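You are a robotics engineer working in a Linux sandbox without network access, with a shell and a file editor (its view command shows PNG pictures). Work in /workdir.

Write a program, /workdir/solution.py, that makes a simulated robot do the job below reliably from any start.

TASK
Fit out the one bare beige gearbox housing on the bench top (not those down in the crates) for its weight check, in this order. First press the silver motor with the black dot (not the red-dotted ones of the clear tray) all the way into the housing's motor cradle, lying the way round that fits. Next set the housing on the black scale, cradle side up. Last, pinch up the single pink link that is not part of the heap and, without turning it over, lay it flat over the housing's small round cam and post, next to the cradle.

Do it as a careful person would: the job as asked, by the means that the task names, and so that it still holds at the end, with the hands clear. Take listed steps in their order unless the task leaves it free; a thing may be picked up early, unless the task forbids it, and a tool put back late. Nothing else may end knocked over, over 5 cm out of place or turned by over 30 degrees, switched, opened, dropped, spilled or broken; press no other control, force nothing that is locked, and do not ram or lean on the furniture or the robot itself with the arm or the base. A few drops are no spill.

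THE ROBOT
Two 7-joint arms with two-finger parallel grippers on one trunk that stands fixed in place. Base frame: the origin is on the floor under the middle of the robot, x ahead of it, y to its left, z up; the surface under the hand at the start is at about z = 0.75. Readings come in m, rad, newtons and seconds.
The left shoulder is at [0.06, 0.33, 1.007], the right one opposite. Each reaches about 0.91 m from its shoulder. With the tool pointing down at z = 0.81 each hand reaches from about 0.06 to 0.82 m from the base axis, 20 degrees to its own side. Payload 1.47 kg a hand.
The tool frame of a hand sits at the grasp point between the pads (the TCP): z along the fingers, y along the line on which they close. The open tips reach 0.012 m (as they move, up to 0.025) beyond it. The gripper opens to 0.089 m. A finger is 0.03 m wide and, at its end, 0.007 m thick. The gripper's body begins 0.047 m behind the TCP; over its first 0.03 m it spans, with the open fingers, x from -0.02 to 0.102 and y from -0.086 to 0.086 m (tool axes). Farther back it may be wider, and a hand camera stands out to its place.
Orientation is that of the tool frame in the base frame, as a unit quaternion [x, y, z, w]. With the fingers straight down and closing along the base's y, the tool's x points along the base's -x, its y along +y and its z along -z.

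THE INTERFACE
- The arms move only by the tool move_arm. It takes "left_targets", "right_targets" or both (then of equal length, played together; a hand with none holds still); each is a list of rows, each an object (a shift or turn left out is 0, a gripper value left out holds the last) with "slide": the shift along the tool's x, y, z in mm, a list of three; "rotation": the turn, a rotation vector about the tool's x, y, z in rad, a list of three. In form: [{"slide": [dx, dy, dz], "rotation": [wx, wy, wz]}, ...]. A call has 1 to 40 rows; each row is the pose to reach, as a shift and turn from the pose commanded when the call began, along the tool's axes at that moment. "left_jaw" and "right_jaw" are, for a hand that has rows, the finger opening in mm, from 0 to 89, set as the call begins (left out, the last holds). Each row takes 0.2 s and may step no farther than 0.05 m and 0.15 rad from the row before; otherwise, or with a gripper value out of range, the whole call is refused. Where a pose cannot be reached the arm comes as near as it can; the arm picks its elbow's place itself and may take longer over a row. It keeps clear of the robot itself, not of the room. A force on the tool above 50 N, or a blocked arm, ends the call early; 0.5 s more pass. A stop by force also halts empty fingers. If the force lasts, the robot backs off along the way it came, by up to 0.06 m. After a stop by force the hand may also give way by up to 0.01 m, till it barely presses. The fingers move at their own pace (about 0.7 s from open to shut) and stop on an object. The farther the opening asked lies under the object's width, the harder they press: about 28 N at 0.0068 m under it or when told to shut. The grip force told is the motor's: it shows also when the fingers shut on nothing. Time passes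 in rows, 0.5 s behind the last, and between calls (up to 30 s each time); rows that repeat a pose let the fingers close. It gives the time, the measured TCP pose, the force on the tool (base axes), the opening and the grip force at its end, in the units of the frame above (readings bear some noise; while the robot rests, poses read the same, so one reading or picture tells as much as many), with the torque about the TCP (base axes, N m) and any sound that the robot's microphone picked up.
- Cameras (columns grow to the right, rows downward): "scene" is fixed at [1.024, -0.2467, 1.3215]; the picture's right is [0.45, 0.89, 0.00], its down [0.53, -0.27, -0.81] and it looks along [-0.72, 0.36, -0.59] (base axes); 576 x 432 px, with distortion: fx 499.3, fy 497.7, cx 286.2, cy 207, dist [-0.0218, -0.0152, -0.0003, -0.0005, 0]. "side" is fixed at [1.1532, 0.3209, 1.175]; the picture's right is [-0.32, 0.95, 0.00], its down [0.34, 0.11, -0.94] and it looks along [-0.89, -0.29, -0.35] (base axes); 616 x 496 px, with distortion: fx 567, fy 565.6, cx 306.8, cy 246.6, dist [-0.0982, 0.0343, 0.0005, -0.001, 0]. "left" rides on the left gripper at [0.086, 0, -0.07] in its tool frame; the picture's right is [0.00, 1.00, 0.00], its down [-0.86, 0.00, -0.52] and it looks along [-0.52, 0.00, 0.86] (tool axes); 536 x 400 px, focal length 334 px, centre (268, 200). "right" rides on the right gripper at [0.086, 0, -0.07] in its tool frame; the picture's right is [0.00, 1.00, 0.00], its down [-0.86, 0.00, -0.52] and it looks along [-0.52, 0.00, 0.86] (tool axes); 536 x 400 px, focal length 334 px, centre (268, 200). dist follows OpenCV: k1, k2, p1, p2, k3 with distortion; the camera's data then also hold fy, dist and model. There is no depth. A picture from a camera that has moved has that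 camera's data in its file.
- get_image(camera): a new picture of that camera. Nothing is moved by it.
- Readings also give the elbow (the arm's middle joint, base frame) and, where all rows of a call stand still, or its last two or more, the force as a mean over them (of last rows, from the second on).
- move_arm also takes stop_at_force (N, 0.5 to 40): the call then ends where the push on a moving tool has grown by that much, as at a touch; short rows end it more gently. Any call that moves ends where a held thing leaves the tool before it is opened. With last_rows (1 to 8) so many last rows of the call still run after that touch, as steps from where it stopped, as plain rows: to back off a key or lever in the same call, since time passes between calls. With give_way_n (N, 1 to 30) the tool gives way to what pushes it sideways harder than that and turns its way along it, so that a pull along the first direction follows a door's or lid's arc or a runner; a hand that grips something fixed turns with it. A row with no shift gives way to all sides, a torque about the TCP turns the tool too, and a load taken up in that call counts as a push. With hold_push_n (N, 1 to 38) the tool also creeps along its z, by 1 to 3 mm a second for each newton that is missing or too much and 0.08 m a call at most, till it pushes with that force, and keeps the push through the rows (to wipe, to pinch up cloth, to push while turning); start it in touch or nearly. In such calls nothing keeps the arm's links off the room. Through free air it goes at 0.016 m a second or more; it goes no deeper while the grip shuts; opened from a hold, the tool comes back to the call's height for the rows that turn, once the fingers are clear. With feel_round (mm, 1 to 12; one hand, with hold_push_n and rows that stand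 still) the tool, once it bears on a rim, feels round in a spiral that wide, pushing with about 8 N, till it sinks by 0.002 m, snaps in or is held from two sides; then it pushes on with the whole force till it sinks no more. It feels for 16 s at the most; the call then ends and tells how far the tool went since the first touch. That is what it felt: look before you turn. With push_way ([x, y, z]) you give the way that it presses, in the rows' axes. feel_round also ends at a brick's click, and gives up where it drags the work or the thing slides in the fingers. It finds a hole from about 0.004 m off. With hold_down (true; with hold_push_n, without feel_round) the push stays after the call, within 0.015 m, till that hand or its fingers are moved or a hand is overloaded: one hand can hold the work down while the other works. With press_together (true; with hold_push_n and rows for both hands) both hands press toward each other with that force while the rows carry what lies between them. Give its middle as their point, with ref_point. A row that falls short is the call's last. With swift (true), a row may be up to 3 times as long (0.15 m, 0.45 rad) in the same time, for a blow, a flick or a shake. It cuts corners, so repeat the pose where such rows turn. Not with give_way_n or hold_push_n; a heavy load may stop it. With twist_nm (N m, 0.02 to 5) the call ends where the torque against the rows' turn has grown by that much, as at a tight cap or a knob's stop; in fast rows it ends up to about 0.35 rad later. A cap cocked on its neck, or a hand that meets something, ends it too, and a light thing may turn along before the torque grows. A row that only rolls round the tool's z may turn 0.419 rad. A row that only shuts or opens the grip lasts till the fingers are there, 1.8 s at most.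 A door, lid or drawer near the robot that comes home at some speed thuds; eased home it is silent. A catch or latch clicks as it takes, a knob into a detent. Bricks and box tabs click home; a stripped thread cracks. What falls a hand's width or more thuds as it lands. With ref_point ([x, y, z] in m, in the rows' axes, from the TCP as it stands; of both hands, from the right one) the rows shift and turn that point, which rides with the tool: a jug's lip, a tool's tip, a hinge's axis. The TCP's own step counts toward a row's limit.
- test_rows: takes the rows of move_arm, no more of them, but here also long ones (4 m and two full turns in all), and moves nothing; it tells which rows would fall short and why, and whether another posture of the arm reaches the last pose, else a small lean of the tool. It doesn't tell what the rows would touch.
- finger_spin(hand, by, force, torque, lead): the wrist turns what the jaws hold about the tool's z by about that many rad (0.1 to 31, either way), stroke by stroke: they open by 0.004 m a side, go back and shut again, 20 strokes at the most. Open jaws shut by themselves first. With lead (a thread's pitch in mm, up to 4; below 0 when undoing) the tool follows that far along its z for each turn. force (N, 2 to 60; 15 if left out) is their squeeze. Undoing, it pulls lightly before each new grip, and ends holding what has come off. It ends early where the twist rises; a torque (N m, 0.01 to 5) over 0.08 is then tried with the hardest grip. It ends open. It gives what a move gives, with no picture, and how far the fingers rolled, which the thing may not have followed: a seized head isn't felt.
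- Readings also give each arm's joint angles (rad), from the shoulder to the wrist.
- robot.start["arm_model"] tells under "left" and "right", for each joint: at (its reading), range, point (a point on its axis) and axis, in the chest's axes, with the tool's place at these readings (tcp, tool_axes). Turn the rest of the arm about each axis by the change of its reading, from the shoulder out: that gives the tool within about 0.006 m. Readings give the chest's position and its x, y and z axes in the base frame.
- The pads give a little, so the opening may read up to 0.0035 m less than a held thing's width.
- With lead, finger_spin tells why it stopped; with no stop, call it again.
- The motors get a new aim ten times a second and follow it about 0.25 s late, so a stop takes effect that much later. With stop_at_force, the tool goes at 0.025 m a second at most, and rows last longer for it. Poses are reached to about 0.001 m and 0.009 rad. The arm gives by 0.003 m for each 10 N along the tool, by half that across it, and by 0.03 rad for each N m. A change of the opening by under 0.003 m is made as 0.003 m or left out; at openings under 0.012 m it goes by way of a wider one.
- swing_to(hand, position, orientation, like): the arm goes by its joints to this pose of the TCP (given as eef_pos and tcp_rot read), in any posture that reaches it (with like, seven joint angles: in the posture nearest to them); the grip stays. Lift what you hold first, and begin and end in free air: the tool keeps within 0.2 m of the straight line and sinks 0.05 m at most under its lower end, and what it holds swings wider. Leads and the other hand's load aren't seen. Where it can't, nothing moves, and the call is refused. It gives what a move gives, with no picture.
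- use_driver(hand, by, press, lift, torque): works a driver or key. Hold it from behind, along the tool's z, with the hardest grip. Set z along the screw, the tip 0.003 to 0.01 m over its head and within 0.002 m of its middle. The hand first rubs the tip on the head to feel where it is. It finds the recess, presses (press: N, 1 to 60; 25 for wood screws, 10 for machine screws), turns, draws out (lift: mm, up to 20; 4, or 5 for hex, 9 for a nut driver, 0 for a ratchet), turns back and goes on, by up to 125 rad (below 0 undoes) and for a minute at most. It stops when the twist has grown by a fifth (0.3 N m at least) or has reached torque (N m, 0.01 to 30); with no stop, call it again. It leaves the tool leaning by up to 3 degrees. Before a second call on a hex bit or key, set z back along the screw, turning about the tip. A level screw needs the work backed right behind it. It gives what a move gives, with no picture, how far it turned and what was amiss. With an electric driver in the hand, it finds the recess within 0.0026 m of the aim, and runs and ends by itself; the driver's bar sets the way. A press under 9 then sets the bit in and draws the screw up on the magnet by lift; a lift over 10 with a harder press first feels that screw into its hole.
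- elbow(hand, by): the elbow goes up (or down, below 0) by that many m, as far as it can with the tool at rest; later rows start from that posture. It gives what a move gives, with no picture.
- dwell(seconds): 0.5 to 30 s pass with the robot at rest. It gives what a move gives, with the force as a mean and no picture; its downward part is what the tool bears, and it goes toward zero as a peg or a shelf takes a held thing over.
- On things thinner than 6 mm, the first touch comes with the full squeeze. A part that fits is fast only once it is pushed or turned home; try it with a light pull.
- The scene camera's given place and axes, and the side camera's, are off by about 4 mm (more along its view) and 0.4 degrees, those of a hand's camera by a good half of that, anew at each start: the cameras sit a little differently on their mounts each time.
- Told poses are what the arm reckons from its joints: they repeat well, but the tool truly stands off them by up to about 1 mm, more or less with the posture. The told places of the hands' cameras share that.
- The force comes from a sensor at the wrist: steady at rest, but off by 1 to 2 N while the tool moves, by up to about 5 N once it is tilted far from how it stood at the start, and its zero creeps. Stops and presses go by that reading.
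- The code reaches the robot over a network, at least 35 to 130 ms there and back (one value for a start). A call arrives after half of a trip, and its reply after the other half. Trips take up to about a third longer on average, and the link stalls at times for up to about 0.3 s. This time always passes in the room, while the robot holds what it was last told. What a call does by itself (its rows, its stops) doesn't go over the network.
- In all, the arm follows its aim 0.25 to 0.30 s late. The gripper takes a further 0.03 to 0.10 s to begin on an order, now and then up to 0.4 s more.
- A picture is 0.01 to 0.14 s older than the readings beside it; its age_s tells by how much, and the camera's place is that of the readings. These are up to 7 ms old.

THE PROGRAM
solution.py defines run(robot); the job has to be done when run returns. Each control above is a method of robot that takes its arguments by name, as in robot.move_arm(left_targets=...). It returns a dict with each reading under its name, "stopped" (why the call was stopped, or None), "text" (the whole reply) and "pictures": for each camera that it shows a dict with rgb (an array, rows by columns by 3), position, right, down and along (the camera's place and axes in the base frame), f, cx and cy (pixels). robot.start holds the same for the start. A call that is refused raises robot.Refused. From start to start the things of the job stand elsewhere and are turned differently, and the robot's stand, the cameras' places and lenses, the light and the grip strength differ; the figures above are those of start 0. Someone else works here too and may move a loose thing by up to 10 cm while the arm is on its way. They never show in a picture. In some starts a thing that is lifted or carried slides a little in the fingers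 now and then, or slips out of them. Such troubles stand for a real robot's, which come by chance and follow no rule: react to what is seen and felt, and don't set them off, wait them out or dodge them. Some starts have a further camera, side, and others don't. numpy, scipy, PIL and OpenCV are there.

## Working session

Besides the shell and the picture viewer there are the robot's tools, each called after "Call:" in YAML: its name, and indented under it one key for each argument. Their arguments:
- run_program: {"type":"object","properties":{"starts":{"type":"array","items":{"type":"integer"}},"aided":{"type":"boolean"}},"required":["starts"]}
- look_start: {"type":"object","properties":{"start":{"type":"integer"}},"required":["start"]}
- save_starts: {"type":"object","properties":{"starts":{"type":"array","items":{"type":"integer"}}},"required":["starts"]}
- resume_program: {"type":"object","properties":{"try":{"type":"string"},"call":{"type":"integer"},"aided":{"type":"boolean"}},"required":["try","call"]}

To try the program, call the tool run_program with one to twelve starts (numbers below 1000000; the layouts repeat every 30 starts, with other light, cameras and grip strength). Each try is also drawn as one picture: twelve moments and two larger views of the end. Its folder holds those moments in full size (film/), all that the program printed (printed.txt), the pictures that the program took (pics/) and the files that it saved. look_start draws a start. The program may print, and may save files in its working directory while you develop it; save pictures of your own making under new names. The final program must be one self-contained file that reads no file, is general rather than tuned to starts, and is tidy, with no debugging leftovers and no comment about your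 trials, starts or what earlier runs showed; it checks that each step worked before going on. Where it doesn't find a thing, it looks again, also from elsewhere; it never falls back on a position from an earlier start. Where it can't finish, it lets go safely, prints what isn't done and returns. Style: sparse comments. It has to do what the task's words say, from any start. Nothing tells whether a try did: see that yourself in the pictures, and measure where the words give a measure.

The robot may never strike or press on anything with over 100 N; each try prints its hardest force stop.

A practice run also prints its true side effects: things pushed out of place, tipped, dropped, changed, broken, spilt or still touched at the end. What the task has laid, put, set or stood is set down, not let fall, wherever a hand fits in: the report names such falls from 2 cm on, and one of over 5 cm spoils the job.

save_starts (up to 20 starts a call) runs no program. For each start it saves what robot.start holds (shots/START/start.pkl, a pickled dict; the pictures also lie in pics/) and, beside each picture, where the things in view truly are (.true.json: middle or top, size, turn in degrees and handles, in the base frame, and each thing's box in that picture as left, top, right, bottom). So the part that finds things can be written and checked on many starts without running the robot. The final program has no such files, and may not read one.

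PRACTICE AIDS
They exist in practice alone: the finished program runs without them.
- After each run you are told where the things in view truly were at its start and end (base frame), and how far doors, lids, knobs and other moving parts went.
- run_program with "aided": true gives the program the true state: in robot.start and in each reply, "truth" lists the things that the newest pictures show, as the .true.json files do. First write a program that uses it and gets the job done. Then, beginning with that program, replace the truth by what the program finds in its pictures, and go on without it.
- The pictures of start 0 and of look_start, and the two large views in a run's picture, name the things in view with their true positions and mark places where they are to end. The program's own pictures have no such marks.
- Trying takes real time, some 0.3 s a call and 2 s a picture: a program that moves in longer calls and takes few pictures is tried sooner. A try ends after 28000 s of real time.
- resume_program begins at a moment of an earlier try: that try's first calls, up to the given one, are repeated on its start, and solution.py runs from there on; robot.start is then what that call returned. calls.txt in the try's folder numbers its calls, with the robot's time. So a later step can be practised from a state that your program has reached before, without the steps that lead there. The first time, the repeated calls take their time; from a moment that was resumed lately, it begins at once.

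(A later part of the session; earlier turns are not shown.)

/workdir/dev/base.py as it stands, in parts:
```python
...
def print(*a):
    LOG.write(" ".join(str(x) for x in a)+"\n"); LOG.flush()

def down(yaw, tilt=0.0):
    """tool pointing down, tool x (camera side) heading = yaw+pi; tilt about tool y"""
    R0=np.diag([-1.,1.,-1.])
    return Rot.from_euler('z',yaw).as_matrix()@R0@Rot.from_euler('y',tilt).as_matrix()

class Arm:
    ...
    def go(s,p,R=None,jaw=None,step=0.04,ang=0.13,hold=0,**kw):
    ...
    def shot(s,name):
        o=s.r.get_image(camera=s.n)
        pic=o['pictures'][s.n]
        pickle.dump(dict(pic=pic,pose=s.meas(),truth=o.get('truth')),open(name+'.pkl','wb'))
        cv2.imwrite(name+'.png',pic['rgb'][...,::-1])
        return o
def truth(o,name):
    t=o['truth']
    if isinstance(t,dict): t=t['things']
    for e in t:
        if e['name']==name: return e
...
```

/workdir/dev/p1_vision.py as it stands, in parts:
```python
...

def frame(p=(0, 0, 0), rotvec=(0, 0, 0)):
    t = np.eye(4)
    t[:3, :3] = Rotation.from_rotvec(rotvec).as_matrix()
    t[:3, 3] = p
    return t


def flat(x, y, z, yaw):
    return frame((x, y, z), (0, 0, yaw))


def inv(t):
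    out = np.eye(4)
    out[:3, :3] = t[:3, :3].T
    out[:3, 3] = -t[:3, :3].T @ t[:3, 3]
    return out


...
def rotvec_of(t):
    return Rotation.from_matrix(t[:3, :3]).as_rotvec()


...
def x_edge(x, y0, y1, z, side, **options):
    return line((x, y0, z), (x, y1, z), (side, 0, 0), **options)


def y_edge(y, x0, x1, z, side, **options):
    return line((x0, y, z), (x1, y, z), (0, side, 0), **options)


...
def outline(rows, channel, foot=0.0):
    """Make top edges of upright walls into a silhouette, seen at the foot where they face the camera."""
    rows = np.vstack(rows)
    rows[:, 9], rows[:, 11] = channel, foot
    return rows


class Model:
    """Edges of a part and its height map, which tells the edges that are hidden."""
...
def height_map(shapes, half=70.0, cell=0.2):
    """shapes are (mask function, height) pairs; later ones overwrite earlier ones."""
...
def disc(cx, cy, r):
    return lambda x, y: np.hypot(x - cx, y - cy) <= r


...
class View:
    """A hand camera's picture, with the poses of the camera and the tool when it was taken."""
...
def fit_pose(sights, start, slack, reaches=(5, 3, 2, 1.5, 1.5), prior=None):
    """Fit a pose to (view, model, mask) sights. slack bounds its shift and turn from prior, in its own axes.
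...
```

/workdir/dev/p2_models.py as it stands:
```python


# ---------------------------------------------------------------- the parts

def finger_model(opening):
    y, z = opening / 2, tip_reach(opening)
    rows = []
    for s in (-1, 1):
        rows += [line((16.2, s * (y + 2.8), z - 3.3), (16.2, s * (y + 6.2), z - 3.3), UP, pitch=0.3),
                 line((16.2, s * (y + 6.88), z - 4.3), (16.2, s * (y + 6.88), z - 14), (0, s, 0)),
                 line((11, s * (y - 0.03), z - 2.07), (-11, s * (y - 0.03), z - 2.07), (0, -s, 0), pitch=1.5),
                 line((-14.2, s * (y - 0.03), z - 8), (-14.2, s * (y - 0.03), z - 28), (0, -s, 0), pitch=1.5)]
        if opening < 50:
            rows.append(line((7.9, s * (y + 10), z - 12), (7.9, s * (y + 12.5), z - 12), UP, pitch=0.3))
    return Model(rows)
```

View /workdir/dev/a.png

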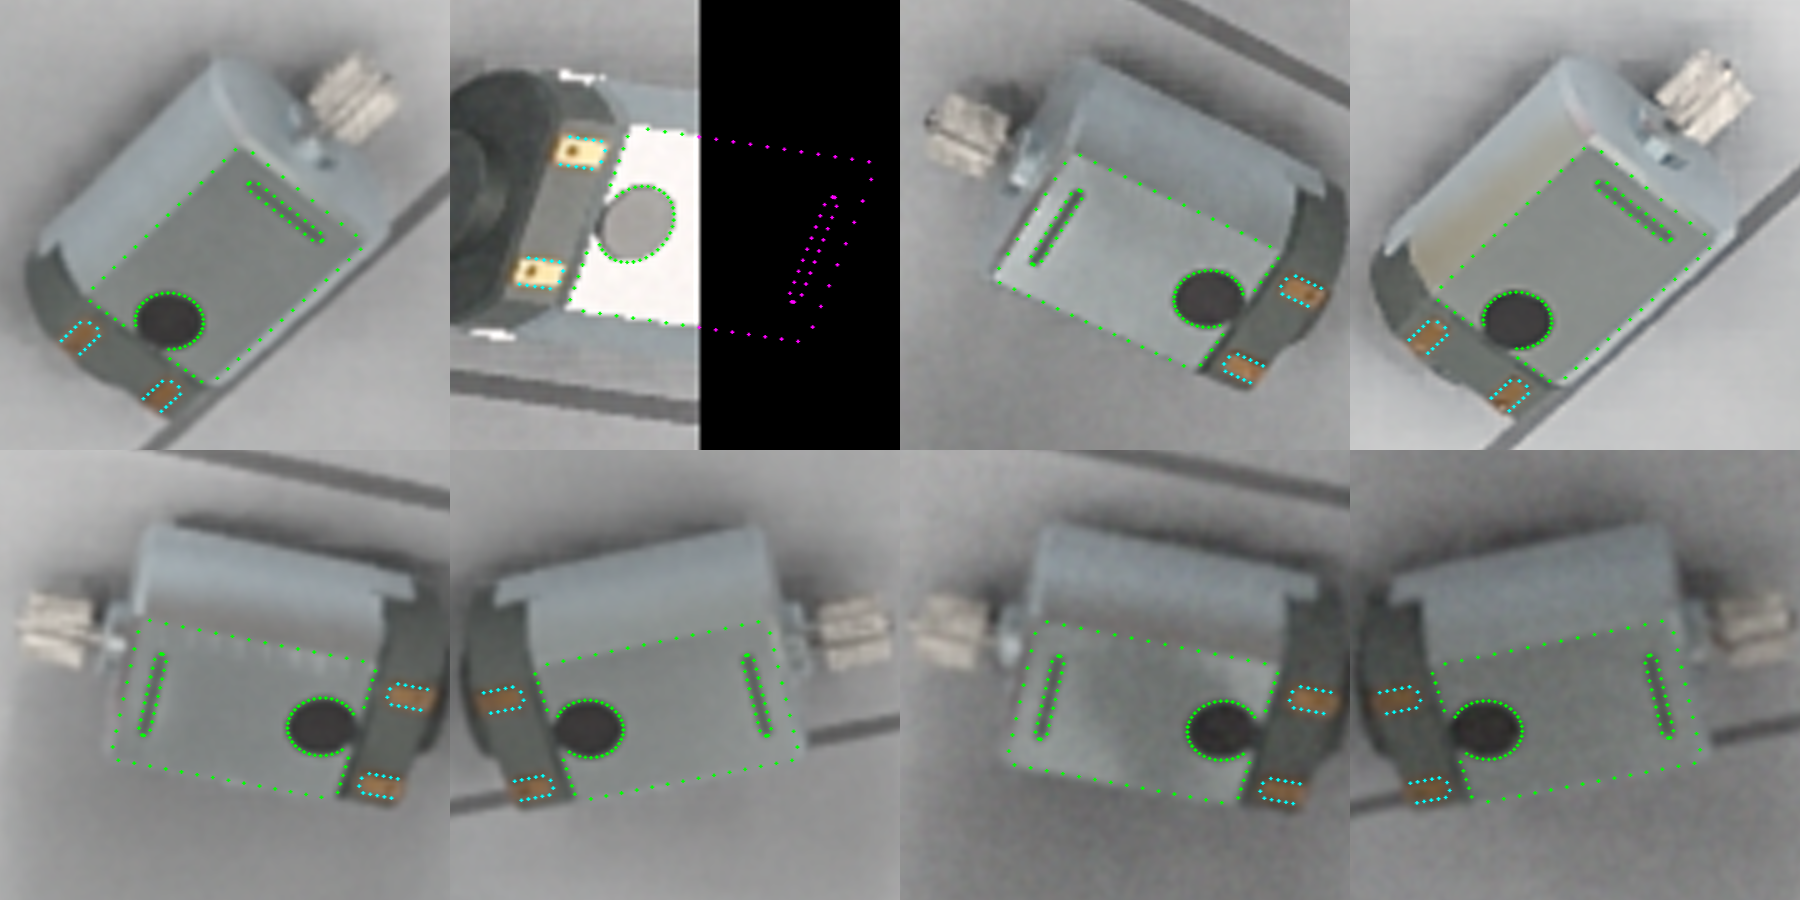

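```bash
cd /workdir/runs/008_start13; grep FINE log.txt; ls; head -c 1500 calls.txt; grep -n "GRIP" log.txt | cut -c1-220
```

```text
FINE [0. 0. 0.] [ 0.  -0.5  0.4]
FINE [0.2  0.13 0.  ] [ 0.  -0.5  0.4]
FINE [0.4  0.26 0.  ] [ 0.  -0.5  0.4]
FINE [0.6  0.39 0.  ] [ 0.  -0.5  0.4]
FINE [0.8  0.52 0.  ] [0.  1.  0.4]
FINE [1.   0.65 0.  ] [0.  0.9 0.4]
FINE [1.2  0.78 0.  ] [1.2 0.6 0.4]
FINE [1.4  0.91 0.  ] [1.1 0.6 0.4]
FINE [1.6  1.04 0.  ] [1.2 0.6 0.4]
FINE [1.8  1.17 0.  ] [1.1 0.6 0.4]
FINE [2.  1.3 0. ] [1.1 0.6 0.4]
FINE [2.2  1.43 0.  ] [1.1 0.6 0.4]
FINE [2.4  1.56 0.  ] [2.4 1.5 0.4]
FINE [2.6  1.69 0.  ] [2.3 1.5 0.4]
FINE [2.8  1.82 0.  ] [2.3 1.5 0.4]
FINE [3.   1.95 0.  ] [2.3 1.5 0.4]
FINE [3.2  2.08 0.  ] [2.3 1.5 0.4]
FINE [3.4  2.21 0.  ] [2.3 1.5 0.4]
FINE [3.6  2.34 0.  ] [3.4 1.2 0.4]
FINE [3.8  2.47 0.  ] [3.2 1.2 0.4]
FINE [4.  2.6 0. ] [3.1 2.6 0.5]
FINE [4.2  2.73 0.  ] [3.1 2.5 0.5]
FINE [4.4  2.86 0.  ] [3.1 2.5 0.5]
FINE [4.6  2.99 0.  ] [3.1 2.5 0.5]
FINE [4.8  3.12 0.  ] [4.1 2.2 0.3]
FINE [5.   3.25 0.  ] [4.  2.2 0.2]
FINE [0. 0. 0.] [-0.6 -0.7  0.4] [ 2. -5. -1.]
FINE [3. 0. 0.] [-0.7 -0.7  0.4] [ 2. -5. -1.]
FINE [6. 0. 0.] [-0.7 -0.7  0.3] [ 9. -0.  1.]
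FINE [9. 0. 0.] [-0.9 -0.6  0.3] [ 9. -0.  1.]
FINE [12.  0.  0.] [-0.9 -0.6  0.3] [ 9. -0.  1.]
FINE [15.  0.  0.] [-1.3 -1.   0.2] [16.  0.  2.]
FINE [18.  0.  0.] [-1.1 -1.   0.2] [13. -0.  2.]
FINE [21.  0.  0.] [-0.9 -0.9  0.3] [26. -3.  2.]
FINE [24.  0.  0.] [-1.  -0.9  0.2] [26. -3.  2.]
FINE [27.  0.  0.] [-1.  -0.9  0.2] [26. -3.  2.]
FINE [0. 0. 0.] [-1.1 -0.8  0.3] [1. 2. 2.]
FINE [0. 3. 0.] [-1.  -0.7  0.3] [1. 2. 2.]
FINE [0. 6. 0.] [-1.  -0.7  0.3] [1. 2. 2.]
FINE [0. 9. 0.] [-1.  -0.9  0.3] [-4.  9.  2.]
FINE [ 0. 12.  0.] [-1.  -0.8  0.3] [-4.  9.  2.]
FINE [ 0. 15.  0.] [-0.9 -0.8  0.3] [ 3. 14.  2.]
FINE [ 0. 18.  0.] [-0.9 -0.8  0.3] [ 3. 14.  2.]
FINE [ 0. 21.  0.] [-1.  -0.9  0.3] [-2. 22.  2.]
FINE [ 0. 24.  0.] [-0.9 -0.9  0.3] [-2. 22.  2.]
FINE [ 0. 27.  0.] [-0.9 -0.9  0.3] [-2. 22.  2.]
FINE [0. 0. 0.] [-1.  -0.7  0.3] [1. 2. 2.]
FINE [0. 0. 3.] [-1.  -0.7  0.4] [1. 2. 2.]
FINE [0. 0. 6.] [-1.  -0.7  0.3] [1. 2. 2.]
FINE [0. 0. 9.] [-1.  -0.7  0.4] [ 1.  2. 11.]
FINE [ 0.  0. 12.] [-1.  -0.7  0.3] [ 1.  2. 11.]
FINE [ 0.  0. 15.] [-1.  -0.7  0.3] [ 1.  2. 11.]
FINE [ 0.  0. 18.] [-1.  -0.7  0.4] [ 1.  2. 19.]
FINE [ 0.  0. 21.] [-1.  -0.7  0.3] [ 1.  2. 19.]
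FINE [ 0.  0. 24.] [-1.  -0.7  0.3] [ 1.  2. 19.]
FINE [ 0.  0. 27.] [-1.  -0.7  0.4] [ 1.  2. 28.]
calls.txt
film
film.png
k0_down.pkl
k0_down.png
k0_shut.pkl
k0_shut.png
k0_up.pkl
k0_up.png
k1_down.pkl
k1_down.png
k1_shut.pkl
k1_shut.png
k1_up.pkl
k1_up.png
k2_down.pkl
k2_down.png
k2_shut.pkl
k2_shut.png
k2_up.pkl
k2_up.png
k3_down.pkl
k3_down.png
k3_shut.pkl
k3_shut.png
k3_up.pkl
k3_up.png
log.txt
pics
pre.pkl
pre.png
pre0.pkl
pre0.png
pre1.pkl
pre1.png
printed.txt
solution.py
1 2.4 s move_arm
2 5.2 s move_arm
3 6.0 s move_arm
4 6.8 s move_arm
5 7.6 s move_arm
6 8.4 s move_arm
7 9.2 s move_arm
8 10.1 s move_arm
9 10.9 s move_arm
10 11.7 s move_arm
11 12.5 s move_arm
12 13.3 s move_arm
13 14.1 s move_arm
14 14.9 s move_arm
15 15.7 s move_arm
16 16.5 s move_arm
17 17.3 s move_arm
18 18.1 s move_arm
19 18.9 s move_arm
20 19.8 s move_arm
21 20.6 s move_arm
22 21.4 s move_arm
23 22.2 s move_arm
24 23.0 s move_arm
25 23.8 s move_arm
26 24.6 s move_arm
27 25.4 s move_arm
28 26.2 s move_arm
29 27.0 s move_arm
30 27.8 s move_arm
31 28.6 s move_arm
32 29.4 s move_arm
33 30.3 s move_arm
34 31.1 s move_arm
35 31.9 s move_arm
36 32.7 s move_arm
37 33.5 s move_arm
38 34.3 s move_arm
39 35.1 s move_arm
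40 35.9 s move_arm
41 36.7 s move_arm
42 37.5 s move_arm
43 38.3 s move_arm
44 39.1 s move_arm
45 40.0 s move_arm
46 40.8 s move_arm
47 41.6 s move_arm
48 42.4 s move_arm
49 43.2 s move_arm
50 44.0 s move_arm
51 44.8 s move_arm
52 45.6 s move_arm
53 46.4 s move_arm
54 47.2 s move_arm
55 48.0 s move_arm
56 48.9 s move_arm
57 49.7 s move_arm
58 50.5 s move_arm
59 51.3 s move_arm
60 53.5 s move_arm
61 53.5 s get_image
62 54.6 s move_arm
63 54.6 s get_image
64 55.5 s move_arm
65 56.8 s move_arm
66 56.9 s get_image
67 58.5 s move_arm
68 58.5 s get_image
69 59.4 s move_arm
70 59.4 s get_image
71 62.1 s move_arm
72 63.5 s move_arm
73 64.5 s move_arm
74 64.5 s get_image
75 65.4 s move_arm
76 65.4 s get_image
77 66.2 s move_arm
78 66.3 s get_image
79 67.1 s move_arm
80 68.7142:GRIP 14.5 0.0148 0.0 [0.1, 0.3, -0.3] None
144:GRIP 14.5 0.0148 0.1 [-0.3, 0.5, -0.3] None
145:GRIP {'name': 'crank link', 'centre': [0.267, 0.093, 0.752], 'size': [0.028, 0.019, 0.003], 'yaw': 104.0, 'tilt': 0, 'foot_top_z': [0.75, 0.753]}
219:GRIP 13 0.0132 0.0 [0.3, -0.3, 0.6] stopped in row 2 (right hand): the held thing left the tool; the commanded pose is now the measured one
221:GRIP 13 0.0132 0.1 [0.1, 0.2, -0.3] None
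222:GRIP {'name': 'crank link', 'centre': [0.272, 0.096, 0.752], 'size': [0.028, 0.019, 0.003], 'yaw': 103.0, 'tilt': 0, 'foot_top_z': [0.75, 0.753]}
296:GRIP 11 0.0112 0.0 [0.5, 0.2, 0.8] stopped in row 4 (right hand): the held thing left the tool; the commanded pose is now the measured one
298:GRIP 11 0.0112 0.1 [0.3, 0.1, 0.2] None
299:GRIP {'name': 'crank link', 'centre': [0.274, 0.098, 0.752], 'size': [0.028, 0.019, 0.003], 'yaw': 104.0, 'tilt': 0, 'foot_top_z': [0.75, 0.753]}
350:GRIP 8 0.016 18.9 [0.0, 0.1, -0.6] None
352:GRIP 8 0.016 18.3 [0.3, 0.3, -0.6] None
353:GRIP {'name': 'crank link', 'centre': [0.274, 0.098, 0.767], 'size': [0.028, 0.019, 0.003], 'yaw': 104.0, 'tilt': 0, 'foot_top_z': [0.765, 0.768]}
```

```bash
cd /workdir/dev; cat >> p2_models.py <<'EOF'


def slot(cx, cy, r, half=1.24, angle=0.869):
    dx, dy = half * np.cos(angle), half * np.sin(angle)

    def mask(x, y):
        k = np.clip(((x - cx) * dx + (y - cy) * dy) / half ** 2, -1, 1)
        return np.hypot(x - cx - k * dx, y - cy - k * dy) <= r
    return mask


# Housing: origin at its foot, y towards the cradle end. Link: x from the small ring to the oval one.
# Motor: origin under its middle, y towards the end cap.
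HOUSING_HEIGHT = height_map([
    (box(-29.2, 22.6, -30, 60, 10), 13.5), (box(-27.8, 21.1, -30, 58.4, 8.6), 2), (box(-27.8, 21.1, -19, 23.7), 9.6),
    (box(-27.8, 21.1, -19, -6.6), 12.3), (box(-29.2, 22.6, -60.5, -18.7), 19.4), (box(-5.3, -4, 24, 54.2), 11.5),
    (disc(3.67, 38.93, 3.6), 19.55), (disc(15.64, 52, 2.5), 14.5), (disc(-24.2, -11.15, 2.3), 14.6),
    (disc(2.75, 15.45, 3.3), 13.8), (disc(2.75, 15.45, 1.9), 18), (disc(18.27, 15.5, 5.5), 14.2),
    (disc(18.27, 15.5, 4.1), 18), (disc(25.4, -38.4, 2.8), 14.8)])
HOUSING_OUTLINE = outline([
    x_edge(-29.24, -17, 49, 13.55, 1, pitch=2), x_edge(-28.97, -58, -21, 18.75, 1, pitch=2),
    x_edge(22.66, 24, 49, 13.55, -1, pitch=2), x_edge(22.66, -17, 8, 13.55, -1, pitch=2),
    y_edge(59.88, -18, 12, 13.55, -1, pitch=2), y_edge(-60.7, -27, 15, 18.75, 1, pitch=2),
    arc(-18.82, 49.46, 13.55, 10.42, -1, 90, 180, pitch=2), arc(12.24, 49.46, 13.55, 10.42, -1, 0, 90, pitch=2)], WARM)
HOUSING = Model([
    HOUSING_OUTLINE, arc(18.27, 15.5, 14.23, 5.6, 1, channel=WARM, pitch=0.9),
    arc(17.28, 15.5, 18.29, 1.08, 1, pitch=0.4), arc(2.75, 15.45, 18.01, 0.75, 1, pitch=0.35),
    arc(2.75, 15.45, 18.01, 1.9, -1), arc(3.67, 38.93, 19.56, 1.96, 1), arc(3.67, 38.93, 19.56, 3.6, -1),
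    arc(15.63, 51.99, 14.48, 0.92, 1, pitch=0.5), arc(-24.17, -11.14, 14.67, 0.96, 1, pitch=0.5),
    arc(-20.24, 12.85, 9.57, 1.55, 1), arc(-26.59, -30.65, 19.39, 0.82, 1, pitch=0.5),
    x_edge(-27.82, -14, 48, 13.44, -1, pitch=2), x_edge(21.15, 25, 48, 13.44, 1, pitch=2),
    y_edge(58.39, -18, 12, 13.44, 1, pitch=2), x_edge(-19.89, 17.3, 22.5, 9.64, -1, pitch=0.7),
    x_edge(-12.64, 17.3, 22.5, 9.64, 1, pitch=0.7), y_edge(16.38, -19, -13.5, 9.64, -1, pitch=0.7),
    y_edge(23.66, 6, 14, 9.64, -1), y_edge(6.07, -7, 0.5, 9.64, -1), y_edge(1.66, -7, 0.5, 9.64, 1),
    x_edge(11.97, -39.5, -31, 19.16, -1), x_edge(14.05, -39.5, -31, 19.16, 1)], HOUSING_HEIGHT)

LINK_HEIGHT = height_map([
    (slot(5.2, -0.45, 7.1), 1.3), (box(-8, 0, -2.7, 1.8), 1.6), (slot(5.2, -0.45, 5.8), 1.95),
    (slot(5.2, -0.45, 4.75), 0), (disc(-10.3, -0.47, 3.7), 2.25), (disc(-10.3, -0.47, 2.35), 0),
    (disc(11.32, 6.9, 2.55), 2.5)], half=20, cell=0.1)
LINK = Model([
    outline([arc(-10.3, -0.47, 2.24, 3.84, -1, 50, 310)], PINK, 0.72),
    outline([arc(-10.3, -0.47, 2.32, 2.22, 1)], PINK, 1.1),
    outline([arc(6, 0.5, 1.96, 4.64, 1, -45, 145), arc(4.4, -1.4, 1.96, 4.64, 1, 135, 325)], PINK, 0.81),
    outline([arc(6, 0.5, 1.32, 7.23, -1, -48, 18), arc(6, 0.5, 1.32, 7.23, -1, 85, 148),
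             arc(4.4, -1.4, 1.32, 7.23, -1, 205, 328)], PINK, 0.63),
    outline([arc(11.32, 6.91, 2.54, 2.65, -1, -40, 140, pitch=0.5)], PINK),
    outline([y_edge(1.9, -6, -3.5, 1.64, -1, pitch=0.6), y_edge(-2.82, -6, -3.5, 1.64, 1, pitch=0.6)], PINK, 0.82),
    arc(11.32, 6.91, 2.89, 0.8, 1, pitch=0.5)], LINK_HEIGHT)

MOTOR = Model([
    arc(0, 7.38, 15, 2.78, 1, 125, 415, pitch=0.45), y_edge(-6.95, -3.3, 3.3, 15, -1, pitch=0.8),
    y_edge(-6.03, -3.3, 3.3, 15, 1, pitch=0.8), y_edge(-8.68, -5.5, 5.5, 15, 1, signed=False, pitch=1.5),
    *[rows for s in (-1, 1) for rows in (
        x_edge(3.89 * s, -6.6, -6.4, 15, s), y_edge(10.2, 2.5 * s, 6 * s, 14.9, -1, pitch=0.8),
        x_edge(6.69 * s, -8, 9, 15, -s, signed=False, pitch=1.3), y_edge(11.7, 4 * s, 4.8 * s, 15.2, 1, channel=WARM),
        x_edge(3.41 * s, 12.2, 14.6, 15.2, s, channel=WARM, pitch=0.55),
        x_edge(5.4 * s, 12.2, 14.6, 15.2, -s, channel=WARM, pitch=0.55))]])
EOF
cat base.py > ../solution.py; cat >> ../solution.py <<'EOF'

def run(robot):
    A=Arm(robot,'right')
    A.go([0.40,-0.25,0.85],down(0.0)); o=A.go([0.40,-0.25,0.85],down(-np.pi/2),hold=2)
    p0=np.array(o['right_eef_pos']); R0=Rot.from_quat(o['right_tcp_rot'])
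    def step(tag,sl=(0,0,0),ro=(0,0,0),n=1,**kw):
        o=robot.move_arm(right_targets=[dict(slide=list(sl),rotation=list(ro))]*n,**kw)
        print('F',tag,sl,ro,np.round((np.array(o['right_eef_pos'])-p0)*1000,1),np.round(1000*(Rot.from_quat(o['right_tcp_rot'])*R0.inv()).as_rotvec()))
        return o
    print(o['text'])
    for i in range(22): step('y.1',(0,0.1,0))
    for i in range(16): step('y.14',(0,0.14,0))
    for i in range(16): step('y-.26',(0,-0.26,0))
    for i in range(12): step('x.24',(0.24,0,0))
    for i in range(8): step('z',(0,0,1))
    for i in range(4): step('z',(0,0,-2))
    for i in range(8): step('y1',(0,1 if i%4<2 else -1,0))
    for i in range(8): step('rx',ro=(0.0087 if i%4<2 else -0.0087,0,0))
    for i in range(8): step('ry',ro=(0,0.0087 if i%4<2 else -0.0087,0))
    for i in range(14): o=step('gw',(0,0.2,0),give_way_n=20)
    print(o['text'])
    for i in range(14): o=step('sf',(0,0.2,0),stop_at_force=20)
    for i in range(6):
        step('far',(0,0,-10)); step('back',(0,0,10))
EOF
```

```text
(no output)
```

Call:
run_program:
  starts: [0]
  aided: true

```text
start 0: the program ran to its end; ended at 120 s after 144 calls; force stops 0; side effects: none; picture: runs/009_start0/film.png
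truly, at the start (base frame, m): bare housing middle [0.428, 0.337, 0.761], turned 81.0 degrees; parts scale pan top [0.577, -0.07, 0.768], turned 90.0 degrees; crank link middle [0.36, 0.056, 0.752], turned -154.0 degrees; cam and post top [0.415, 0.354, 0.765], turned 81.0 degrees; black-dotted motor middle [0.443, 0.08, 0.757], turned 90.0 degrees; parts scale middle [0.595, -0.07, 0.759], turned 90.0 degrees; reject dish middle [0.54, 0.135, 0.762], turned 90.0 degrees; parts scale tare button middle [0.681, -0.015, 0.769], slid to -0.0 (shut 0.0, open 0.002); marker pen middle [0.61, 0.13, 0.759], turned 102.0 degrees; rubber stamp middle [0.65, -0.22, 0.789], turned -180.0 degrees; toy motor middle [0.727, 0.106, 0.772], turned 91.0 degrees; piece counter middle [0.75, 0.015, 0.759], turned 90.0 degrees; toy motor middle [0.726, 0.131, 0.772], turned 92.0 degrees; count key middle [0.768, 0.006, 0.768], slid to -0.0 (shut 0.0, open 0.002); zero key middle [0.768, 0.03, 0.768], slid to -0.0 (shut 0.0, open 0.002); toy motor middle [0.725, 0.156, 0.772], turned 91.0 degrees
truly, at the end (base frame, m): bare housing middle [0.428, 0.337, 0.761], turned 81.0 degrees; parts scale pan top [0.577, -0.07, 0.768], turned 90.0 degrees; crank link middle [0.36, 0.056, 0.752], turned -154.0 degrees; cam and post top [0.415, 0.354, 0.765], turned 81.0 degrees; ink pad middle [0.575, -0.325, 0.758], turned 90.0 degrees; rubber stamp middle [0.65, -0.22, 0.789], turned -180.0 degrees; parts scale middle [0.595, -0.07, 0.759], turned 90.0 degrees; black-dotted motor middle [0.443, 0.08, 0.757], turned 90.0 degrees; parts scale tare button middle [0.681, -0.015, 0.769], slid to -0.0 (shut 0.0, open 0.002); reject dish middle [0.54, 0.135, 0.762], turned 90.0 degrees; marker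 pen middle [0.61, 0.13, 0.759], turned 102.0 degrees; contact arm middle [0.806, -0.1, 0.826], turned to 100.0 degrees (shut -4.0, open 100.0); motor cover middle [0.682, 0.55, 0.756], turned 165.0 degrees; piece counter middle [0.75, 0.015, 0.759], turned 90.0 degrees; toy motor middle [0.725, 0.181, 0.772], turned 92.0 degrees
truly, parts that move: parts scale tare button slides from 0 (shut) to 2 (open) mm: -0 at the start, -0 to -0 on the way, -0 at the end; count key slides from 0 (shut) to 2 (open) mm: -0 at the start, -0 to -0 on the way, -0 at the end; zero key slides from 0 (shut) to 2 (open) mm: -0 at the start, -0 to -0 on the way, -0 at the end; contact arm turns from -4 (shut) to 100 (open) degrees: 100 at the start, 100 to 100 on the way, 100 at the end
```

```bash
cd /workdir/runs/009_start0; cut -c1-400 log.txt | sed 's/(0, 0, 0)//g; s/  */ /g' | paste -sd'|' | fold -w 4000
```

```text
right go [ 0.4 -0.25 0.85] meas [ 0.4004 -0.2503 0.8502] err 0.0005 0.0020 stop None F [0.3, -0.1, 0.0] open 0.0888 pics []|right go [ 0.4 -0.25 0.85] meas [ 0.4001 -0.2503 0.8498] err 0.0004 0.0000 stop None F [0.0, 0.2, 0.0] open 0.0888 pics []|t: 5.6|left_eef_pos: [0.4023, 0.3509, 1.0349]|left_tcp_rot: [0.0, 1.0, -0.001, 0.001]|left_wrist_force: [0.1, 0.0, 0.1]|left_mean force: [0.11, -0.04, 0.06]|left_torque: [-0.01, 0.01, 0.0]|left_opening: 0.0888|left_grip_force: 0.0|left_joint angles: [-1.086, -0.707, 0.759, 2.262, 0.469, 1.449, 2.62]|left_elbow: [0.0169, 0.17, 1.2541]|right_eef_pos: [0.4001, -0.2503, 0.8498]|right_tcp_rot: [0.707, 0.707, 0.0, 0.0]|right_wrist_force: [0.0, 0.2, 0.0]|right_mean force: [0.11, 0.17, 0.0]|right_torque: [-0.03, 0.0, -0.01]|right_opening: 0.0888|right_grip_force: 0.1|right_joint angles: [0.052, -0.213, 0.182, 2.637, 0.058, 0.716, -1.384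]|right_elbow: [0.048, -0.3209, 1.304]|right joints allow a turn about the tool's z of: [5.236, -1.745]|chest position: [0.0001, 0.0001, 1.0071]|chest axes: [[1.0, 0.0, 0.0], [0.0, 1.0, 0.0], [0.0, 0.0, 1.0]]|F y.1 (0, 0.1, 0) [ 0. -0.1 0. ] [0. 0. 0.]|F y.1 (0, 0.1, 0) [0. 0. 0.] [0. 0. 0.]|F y.1 (0, 0.1, 0) [0. 0. 0.] [0. 0. 0.]|F y.1 (0, 0.1, 0) [0. 0. 0.] [0. 0. 0.]|F y.1 (0, 0.1, 0) [ 0. -0.1 0. ] [0. 0. 0.]|F y.1 (0, 0.1, 0) [0. 0. 0.] [0. 0. 0.]|F y.1 (0, 0.1, 0) [0. 0. 0.] [0. 0. 0.]|F y.1 (0, 0.1, 0) [1.3 0.4 0. ] [0. 0. 0.]|F y.1 (0, 0.1, 0) [1.2 0.4 0. ] [0. 0. 0.]|F y.1 (0, 0.1, 0) [1.2 0.4 0. ] [0. 0. 0.]|F y.1 (0, 0.1, 0) [1.2 0.4 0. ] [0. 0. 0.]|F y.1 (0, 0.1, 0) [1.2 0.4 0. ] [0. 0. 0.]|F y.1 (0, 0.1, 0) [1.2 0.4 0. ] [0. 0. 0.]|F y.1 (0, 0.1, 0) [1.2 0.4 0. ] [0. 0. 0.]|F y.1 (0, 0.1, 0) [1.2 0.4 0. ] [0. 0. 0.]|F y.1 (0, 0.1, 0) [1.2 0.4 0. ] [0. 0. 0.]|F y.1 (0, 0.1, 0) [1.2 0.4 0. ] [0. 0. 0.]|F y.1 (0, 0.1, 0) [1.2 0.4 0. ] [0. 0. 0.]|F y.1 (0, 0.1, 0) [1.2 0.4 0. ] [0. 0. 0.]|F y.1 (0, 0.1, 0) [ 2.1 0. -0.1] [0. 0. 0.]|F y.1 (0, 0.1, 0) [ 2.1 0. -0.1] [0. 0. 0.]|F y.1 (0, 0.1, 0) [ 2.1 0. -0.1] [0. 0. 0.]|F y.14 (0, 0.14, 0) [ 2.1 0. -0.1] [0. 0. 0.]|F y.14 (0, 0.14, 0) [ 2.1 0. -0.1] [0. 0. 0.]|F y.14 (0, 0.14, 0) [ 2.1 0. -0.1] [0. 0. 0.]|F y.14 (0, 0.14, 0) [ 2.1 0. -0.1] [0. 0. 0.]|F y.14 (0, 0.14, 0) [ 2.1 0. -0.1] [0. 0. 0.]|F y.14 (0, 0.14, 0) [ 2.1 0. -0.1] [0. 0. 0.]|F y.14 (0, 0.14, 0) [ 2.1 0. -0.1] [0. 0. 0.]|F y.14 (0, 0.14, 0) [ 2.1 0. -0.1] [0. 0. 0.]|F y.14 (0, 0.14, 0) [3.6 0.7 0. ] [0. 0. 0.]|F y.14 (0, 0.14, 0) [3.5 0.7 0. ] [0. 0. 0.]|F y.14 (0, 0.14, 0) [3.5 0.7 0. ] [0. 0. 0.]|F y.14 (0, 0.14, 0) [3.5 0.7 0. ] [0. 0. 0.]|F y.14 (0, 0.14, 0) [3.5 0.7 0. ] [0. 0. 0.]|F y.14 (0, 0.14, 0) [3.5 0.7 0. ] [0. 0. 0.]|F y.14 (0, 0.14, 0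) [3.5 0.7 0. ] [0. 0. 0.]|F y.14 (0, 0.14, 0) [3.5 0.7 0. ] [0. 0. 0.]|F y-.26 (0, -0.26, 0) [3.5 0.7 0. ] [0. 0. 0.]|F y-.26 (0, -0.26, 0) [3.5 0.7 0. ] [0. 0. 0.]|F y-.26 (0, -0.26, 0) [3.5 0.7 0. ] [0. 0. 0.]|F y-.26 (0, -0.26, 0) [ 1.9 -0.1 0. ] [0. 0. 0.]|F y-.26 (0, -0.26, 0) [ 1.9 -0.1 0. ] [0. 0. 0.]|F y-.26 (0, -0.26, 0) [ 1.9 -0.1 0. ] [0. 0. 0.]|F y-.26 (0, -0.26, 0) [ 1.9 -0.1 0. ] [0. 0. 0.]|F y-.26 (0, -0.26, 0) [1.1 0.6 0.1] [0. 0. 0.]|F y-.26 (0, -0.26, 0) [1.2 0.5 0.1] [0. 0. 0.]|F y-.26 (0, -0.26, 0) [1.1 0.5 0.1] [0. 0. 0.]|F y-.26 (0, -0.26, 0) [-0.2 0. 0. ] [0. 0. 0.]|F y-.26 (0, -0.26, 0) [-0.2 0. 0. ] [0. 0. 0.]|F y-.26 (0, -0.26, 0) [-0.2 0. 0. ] [0. 0. 0.]|F y-.26 (0, -0.26, 0) [-0.2 0. 0. ] [0. 0. 0.]|F y-.26 (0, -0.26, 0) [-0.8 0.7 -0.1] [0. 0. 0.]|F y-.26 (0, -0.26, 0) [-0.8 0.6 -0.1] [0. 0. 0.]|F x.24 (0.24, 0, 0) [-0.8 0.6 -0.1] [0. 0. 0.]|F x.24 (0.24, 0, 0) [-0.8 0.6 -0.1] [0. 0. 0.]|F x.24 (0.24, 0, 0) [-0.8 0.6 -0.1] [0. 0. 0.]|F x.24 (0.24, 0, 0) [-0.8 0.6 -0.1] [0. 0. 0.]|F x.24 (0.24, 0, 0) [-0.8 0.6 -0.1] [0. 0. 0.]|F x.24 (0.24, 0, 0) [-1.3 2. 0. ] [0. 0. 0.]|F x.24 (0.24, 0, 0) [-1.3 1.9 0. ] [0. 0. 0.]|F x.24 (0.24, 0, 0) [-1.3 1.9 0. ] [0. 0. 0.]|F x.24 (0.24, 0, 0) [-1.3 1.9 0. ] [0. 0. 0.]|F x.24 (0.24, 0, 0) [-1.3 1.9 0. ] [0. 0. 0.]|F x.24 (0.24, 0,
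 0) [-0.9 2.7 0.1] [0. 0. 0.]|F x.24 (0.24, 0, 0) [-0.9 2.6 0.1] [0. 0. 0.]|F z (0, 0, 1) [-0.8 2.6 -1. ] [0. 0. 0.]|F z (0, 0, 1) [-0.9 2.6 -2. ] [0. 0. 0.]|F z (0, 0, 1) [-1.2 2.7 -3.1] [0. 0. 0.]|F z (0, 0, 1) [-1. 2.7 -4.1] [0. 0. 0.]|F z (0, 0, 1) [-1.3 2.7 -5.2] [0. 0. 0.]|F z (0, 0, 1) [-1.1 2.8 -6.2] [0. 0. 0.]|F z (0, 0, 1) [-1.2 2.7 -6.2] [0. 0. 0.]|F z (0, 0, 1) [-1.2 2.8 -8.3] [0. 0. 0.]|F z (0, 0, -2) [-1.1 2.7 -6.4] [0. 0. 0.]|F z (0, 0, -2) [-1.4 2.6 -4. ] [0. 0. 0.]|F z (0, 0, -2) [-1.2 2.7 -1.8] [0. 0. 0.]|F z (0, 0, -2) [-1.2 2.7 0.2] [0. 0. 0.]|F y1 (0, 1, 0) [-0.2 2.1 0.2] [0. 0. 0.]|F y1 (0, 1, 0) [1.1 2.9 0.2] [0. 0. 0.]|F y1 (0, -1, 0) [0.2 2.3 0.2] [0. 0. 0.]|F y1 (0, -1, 0) [-1. 2.8 0.5] [0. 0. 0.]|F y1 (0, 1, 0) [0.1 2.2 0.2] [0. 0. 0.]|F y1 (0, 1, 0) [0.7 3.1 0.3] [0. 0. 3.]|F y1 (0, -1, 0) [0.3 3.1 0.3] [0. 0. 0.]|F y1 (0, -1, 0) [-1.1 2.6 0.2] [0. 0. 0.]|F rx (0.0087, 0, 0) [-1.1 2.5 0.2] [3. 8. 0.]|F rx (0.0087, 0, 0) [-0.7 2.6 0.3] [ 0. 20. 0.]|F rx (-0.0087, 0, 0) [-1.2 2.6 0.1] [-4. 13. 0.]|F rx (-0.0087, 0, 0) [-1.4 2.7 0.1] [0. 0. 0.]|F rx (0.0087, 0, 0) [-1.5 2.5 0. ] [3. 8. 0.]|F rx (0.0087, 0, 0) [-1.1 2.6 0.1] [ 0. 20. 0.]|F rx (-0.0087, 0, 0) [-1.4 2.7 0. ] [-3. 11. 0.]|F rx (-0.0087, 0, 0) [-1.4 2.7 0.1] [0. 0. 0.]|F ry (0, 0.0087, 0) [-1.6 2.6 0.1] [ 7. -4. 0.]|F ry (0, 0.0087, 0) [-1.5 2.4 0.1] [20. 0. 0.]|F ry (0, -0.0087, 0) [-1.4 2.6 0.1] [11. 3. 0.]|F ry (0, -0.0087, 0) [-1.4 2.7 0.1] [0. 0. 0.]|F ry (0, 0.0087, 0) [-1.5 2.6 0.1] [ 7. -4. 0.]|F ry (0, 0.0087, 0) [-1.4 2.4 0.1] [20. 0. 0.]|F ry (0, -0.0087, 0) [-1.4 2.5 0.1] [13. 4. 0.]|F ry (0, -0.0087, 0) [-1.4 2.7 0.1] [0. 0. 0.]|F gw (0, 0.2, 0) [-1.4 2.7 0.1] [0. 0. 0.]|F gw (0, 0.2, 0) [-1.4 2.7 0.1] [0. 0. 0.]|F gw (0, 0.2, 0) [-0.4 2. 0.1] [0. 0. 0.]|F gw (0, 0.2, 0)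 [-0.4 2.1 0.1] [0. 0. 0.]|F gw (0, 0.2, 0) [-0.4 2.1 0.1] [0. 0. 0.]|F gw (0, 0.2, 0) [-0.4 2.1 0.1] [0. 0. 0.]|F gw (0, 0.2, 0) [-0.2 3.3 0.2] [0. 0. 0.]|F gw (0, 0.2, 0) [1.2 2.8 0.2] [0. 0. 0.]|F gw (0, 0.2, 0) [1.2 2.8 0.2] [0. 0. 0.]|F gw (0, 0.2, 0) [1.2 2.8 0.2] [0. 0. 0.]|F gw (0, 0.2, 0) [1.2 2.8 0.2] [0. 0. 0.]|F gw (0, 0.2, 0) [1.2 2.8 0.2] [0. 0. 0.]|F gw (0, 0.2, 0) [1.2 2.8 0.2] [0. 0. 0.]|F gw (0, 0.2, 0) [2.1 2.3 0.3] [0. 0. 0.]|t: 98.9|left_eef_pos: [0.4023, 0.3509, 1.0349]|left_tcp_rot: [0.0, 1.0, -0.001, 0.001]|left_wrist_force: [0.4, -0.5, -0.1]|left_torque: [0.08, 0.06, -0.01]|left_opening: 0.0888|left_grip_force: 0.0|left_joint angles: [-1.086, -0.707, 0.759, 2.262, 0.469, 1.449, 2.62]|left_elbow: [0.0169, 0.17, 1.2541]|right_eef_pos: [0.4022, -0.248, 0.8501]|right_tcp_rot: [0.707, 0.707, 0.0, 0.0]|right_wrist_force: [-0.5, -0.1, -0.2]|right_torque: [0.02, -0.08, 0.0]|right_opening: 0.0888|right_grip_force: 0.1|right_joint angles: [0.059, -0.206, 0.18, 2.628, 0.056, 0.716, -1.377]|right_elbow: [0.05, -0.3209, 1.304]|right joints allow a turn about the tool's z of: [5.236, -1.745]|chest position: [0.0001, 0.0001, 1.0071]|chest axes: [[1.0, 0.0, 0.0], [0.0, 1.0, 0.0], [0.0, 0.0, 1.0]]|F sf (0, 0.2, 0) [2. 2.4 0.3] [0. 0. 0.]|F sf (0, 0.2, 0) [2. 2.4 0.3] [0. 0. 0.]|F sf (0, 0.2, 0) [2. 2.4 0.3] [0. 0. 0.]|F sf (0, 0.2, 0) [2.3 3.3 0.2] [0. 0. 0.]|F sf (0, 0.2, 0) [2.4 3.3 0.2] [0. 0. 0.]|F sf (0, 0.2, 0) [3.1 2.8 0.2] [0. 0. 0.]|F sf (0, 0.2, 0) [3. 2.9 0.2] [0. 0. 0.]|F sf (0, 0.2, 0) [3.1 2.9 0.2] [0. 0. 0.]|F sf (0, 0.2, 0) [3. 2.9 0.2] [0. 0. 0.]|F sf (0, 0.2, 0) [3. 2.9 0.2] [0. 0. 0.]|F sf (0, 0.2, 0) [4.2 2.1 0.1] [0. 0. 0.]|F sf (0, 0.2, 0) [4.1 2.4 0. ] [0. 0. 0.]|F sf (0, 0.2, 0) [4.1 2.4 0.1] [0. 0. 0.]|F sf (0, 0.2, 0) [4.1 2.4 0.1] [0. 0.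 0.]|F far (0, 0, -10) [ 4.5 2.7 10. ] [0. 0. 0.]|F back (0, 0, 10) [ 3.9 2.4 -0.3] [0. 0. 0.]|F far (0, 0, -10) [ 4.1 2.7 10.2] [0. 0. 0.]|F back (0, 0, 10) [ 4. 3.1 -0.3] [0. 0. 0.]|F far (0, 0, -10) [ 3.8 2.5 10.3] [0. 0. 0.]|F back (0, 0, 10) [ 4.5 3. -0.1] [0. 0. 0.]|F far (0, 0, -10) [ 3.8 2.6 10. ] [0. 0. 0.]|F back (0, 0, 10) [4.4 2.9 0.4] [0. 0. 0.]|F far (0, 0, -10) [4. 2.7 9.8] [0. 0.
 0.]|F back (0, 0, 10) [4.7 3. 0.3] [0. 0. 0.]|F far (0, 0, -10) [ 3.9 2.8 10.1] [0. 0. 0.]|F back (0, 0, 10) [4.8 2.9 0.1] [0. 0. 0.]
```

```bash
cd /workdir/dev; cat p1_vision.py p2_models.py base.py > ../solution.py; cat >> ../solution.py <<'EOF'

def run(robot):
    A=Arm(robot,'left'); t=truth(robot.start,'bare housing')
    c=np.array(t['centre']); 
    A.go([c[0],c[1],0.84],down(-1.0)); o=A.go([c[0],c[1]+0.0,0.81],down(-np.pi/2),hold=2)
    t=truth(A.shot('a'),'bare housing'); H=flat(t['centre'][0]*1000,t['centre'][1]*1000,750,np.radians(t['yaw']))
    p0=np.array(o['left_eef_pos']); R0=Rot.from_quat(o['left_tcp_rot'])
    v0=View(robot.get_image(camera='left')['pictures']['left'],88.8)
    H,q=fit_pose([(v0,HOUSING,v0.fingers)],H,[5,5,5,.02,.02,.1],reaches=(8,5,3,2,1.5))
    print(H[:3,3],q)
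    def step(tag,sl=(0,0,0),ro=(0,0,0),n=1,**kw):
        o=robot.move_arm(left_targets=[dict(slide=list(sl),rotation=list(ro))]*n,**kw)
        v=View(robot.get_image(camera='left')['pictures']['left'],88.8)
        F,q=fit_pose([(v,HOUSING,v.fingers)],H,[5,5,5,1e-4,1e-4,.1])
        true=H@inv(F)@v.tool
        print('F',tag,np.round((np.array(o['left_eef_pos'])-p0)*1000,1),'told',np.round(v.tool[:3,3]-v0.tool[:3,3],2),np.round(1000*rotvec_of(v.tool@inv(v0.tool))),'true',np.round(true[:3,3]-v0.tool[:3,3],2),'%.2f'%q)
        return o
    for i in range(16): step('y.2',(0,0.2,0))
    for i in range(16): step('y-.2',(0,-0.2,0))
    for i in range(8): step('x.3',(0.3,0,0))
    for i in range(6): step('z',(0,0,1))
EOF
```

```text
(no output)
```

Call:
run_program:
  starts: [0]
  aided: true

```text
start 0: the program ran to its end; ended at 45 s after 96 calls; force stops 0; side effects: none; picture: runs/010_start0/film.png
truly, at the start (base frame, m): bare housing middle [0.428, 0.337, 0.761], turned 81.0 degrees; parts scale pan top [0.577, -0.07, 0.768], turned 90.0 degrees; crank link middle [0.36, 0.056, 0.752], turned -154.0 degrees; cam and post top [0.415, 0.354, 0.765], turned 81.0 degrees; black-dotted motor middle [0.443, 0.08, 0.757], turned 90.0 degrees; parts scale middle [0.595, -0.07, 0.759], turned 90.0 degrees; reject dish middle [0.54, 0.135, 0.762], turned 90.0 degrees; parts scale tare button middle [0.681, -0.015, 0.769], slid to -0.0 (shut 0.0, open 0.002); marker pen middle [0.61, 0.13, 0.759], turned 102.0 degrees; rubber stamp middle [0.65, -0.22, 0.789], turned -180.0 degrees; toy motor middle [0.727, 0.106, 0.772], turned 91.0 degrees; piece counter middle [0.75, 0.015, 0.759], turned 90.0 degrees; toy motor middle [0.726, 0.131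, 0.772], turned 92.0 degrees; count key middle [0.768, 0.006, 0.768], slid to -0.0 (shut 0.0, open 0.002); zero key middle [0.768, 0.03, 0.768], slid to -0.0 (shut 0.0, open 0.002); toy motor middle [0.725, 0.156, 0.772], turned 91.0 degrees
truly, at the end (base frame, m): bare housing middle [0.428, 0.337, 0.761], turned 81.0 degrees; parts scale pan top [0.577, -0.07, 0.768], turned 90.0 degrees; crank link middle [0.36, 0.056, 0.752], turned -154.0 degrees; cam and post top [0.415, 0.354, 0.765], turned 81.0 degrees; black-dotted motor middle [0.443, 0.08, 0.757], turned 90.0 degrees; reject dish middle [0.54, 0.135, 0.762], turned 90.0 degrees; parts scale middle [0.595, -0.07, 0.759], turned 90.0 degrees; marker pen middle [0.61, 0.13, 0.759], turned 102.0 degrees; parts scale tare button middle [0.681, -0.015, 0.769], slid to -0.0 (shut 0.0, open 0.002); rubber stamp middle [0.65, -0.22, 0.789], turned -180.0 degrees; motor cover middle [0.682, 0.55, 0.756], turned 165.0 degrees; toy motor middle [0.725, 0.181, 0.772], turned 92.0 degrees; toy motor middle [0.725, 0.156, 0.772], turned 91.0 degrees; toy motor middle [0.727, 0.106, 0.772], turned 91.0 degrees; piece counter middle [0.75, 0.015, 0.759], turned 90.0 degrees; toy motor middle [0.726, 0.131, 0.772], turned 92.0 degrees
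truly, parts that move: parts scale tare button slides from 0 (shut) to 2 (open) mm: -0 at the start, -0 to -0 on the way, -0 at the end; count key slides from 0 (shut) to 2 (open) mm: -0 at the start, -0 to -0 on the way, -0 at the end; zero key slides from 0 (shut) to 2 (open) mm: -0 at the start, -0 to -0 on the way, -0 at the end
```

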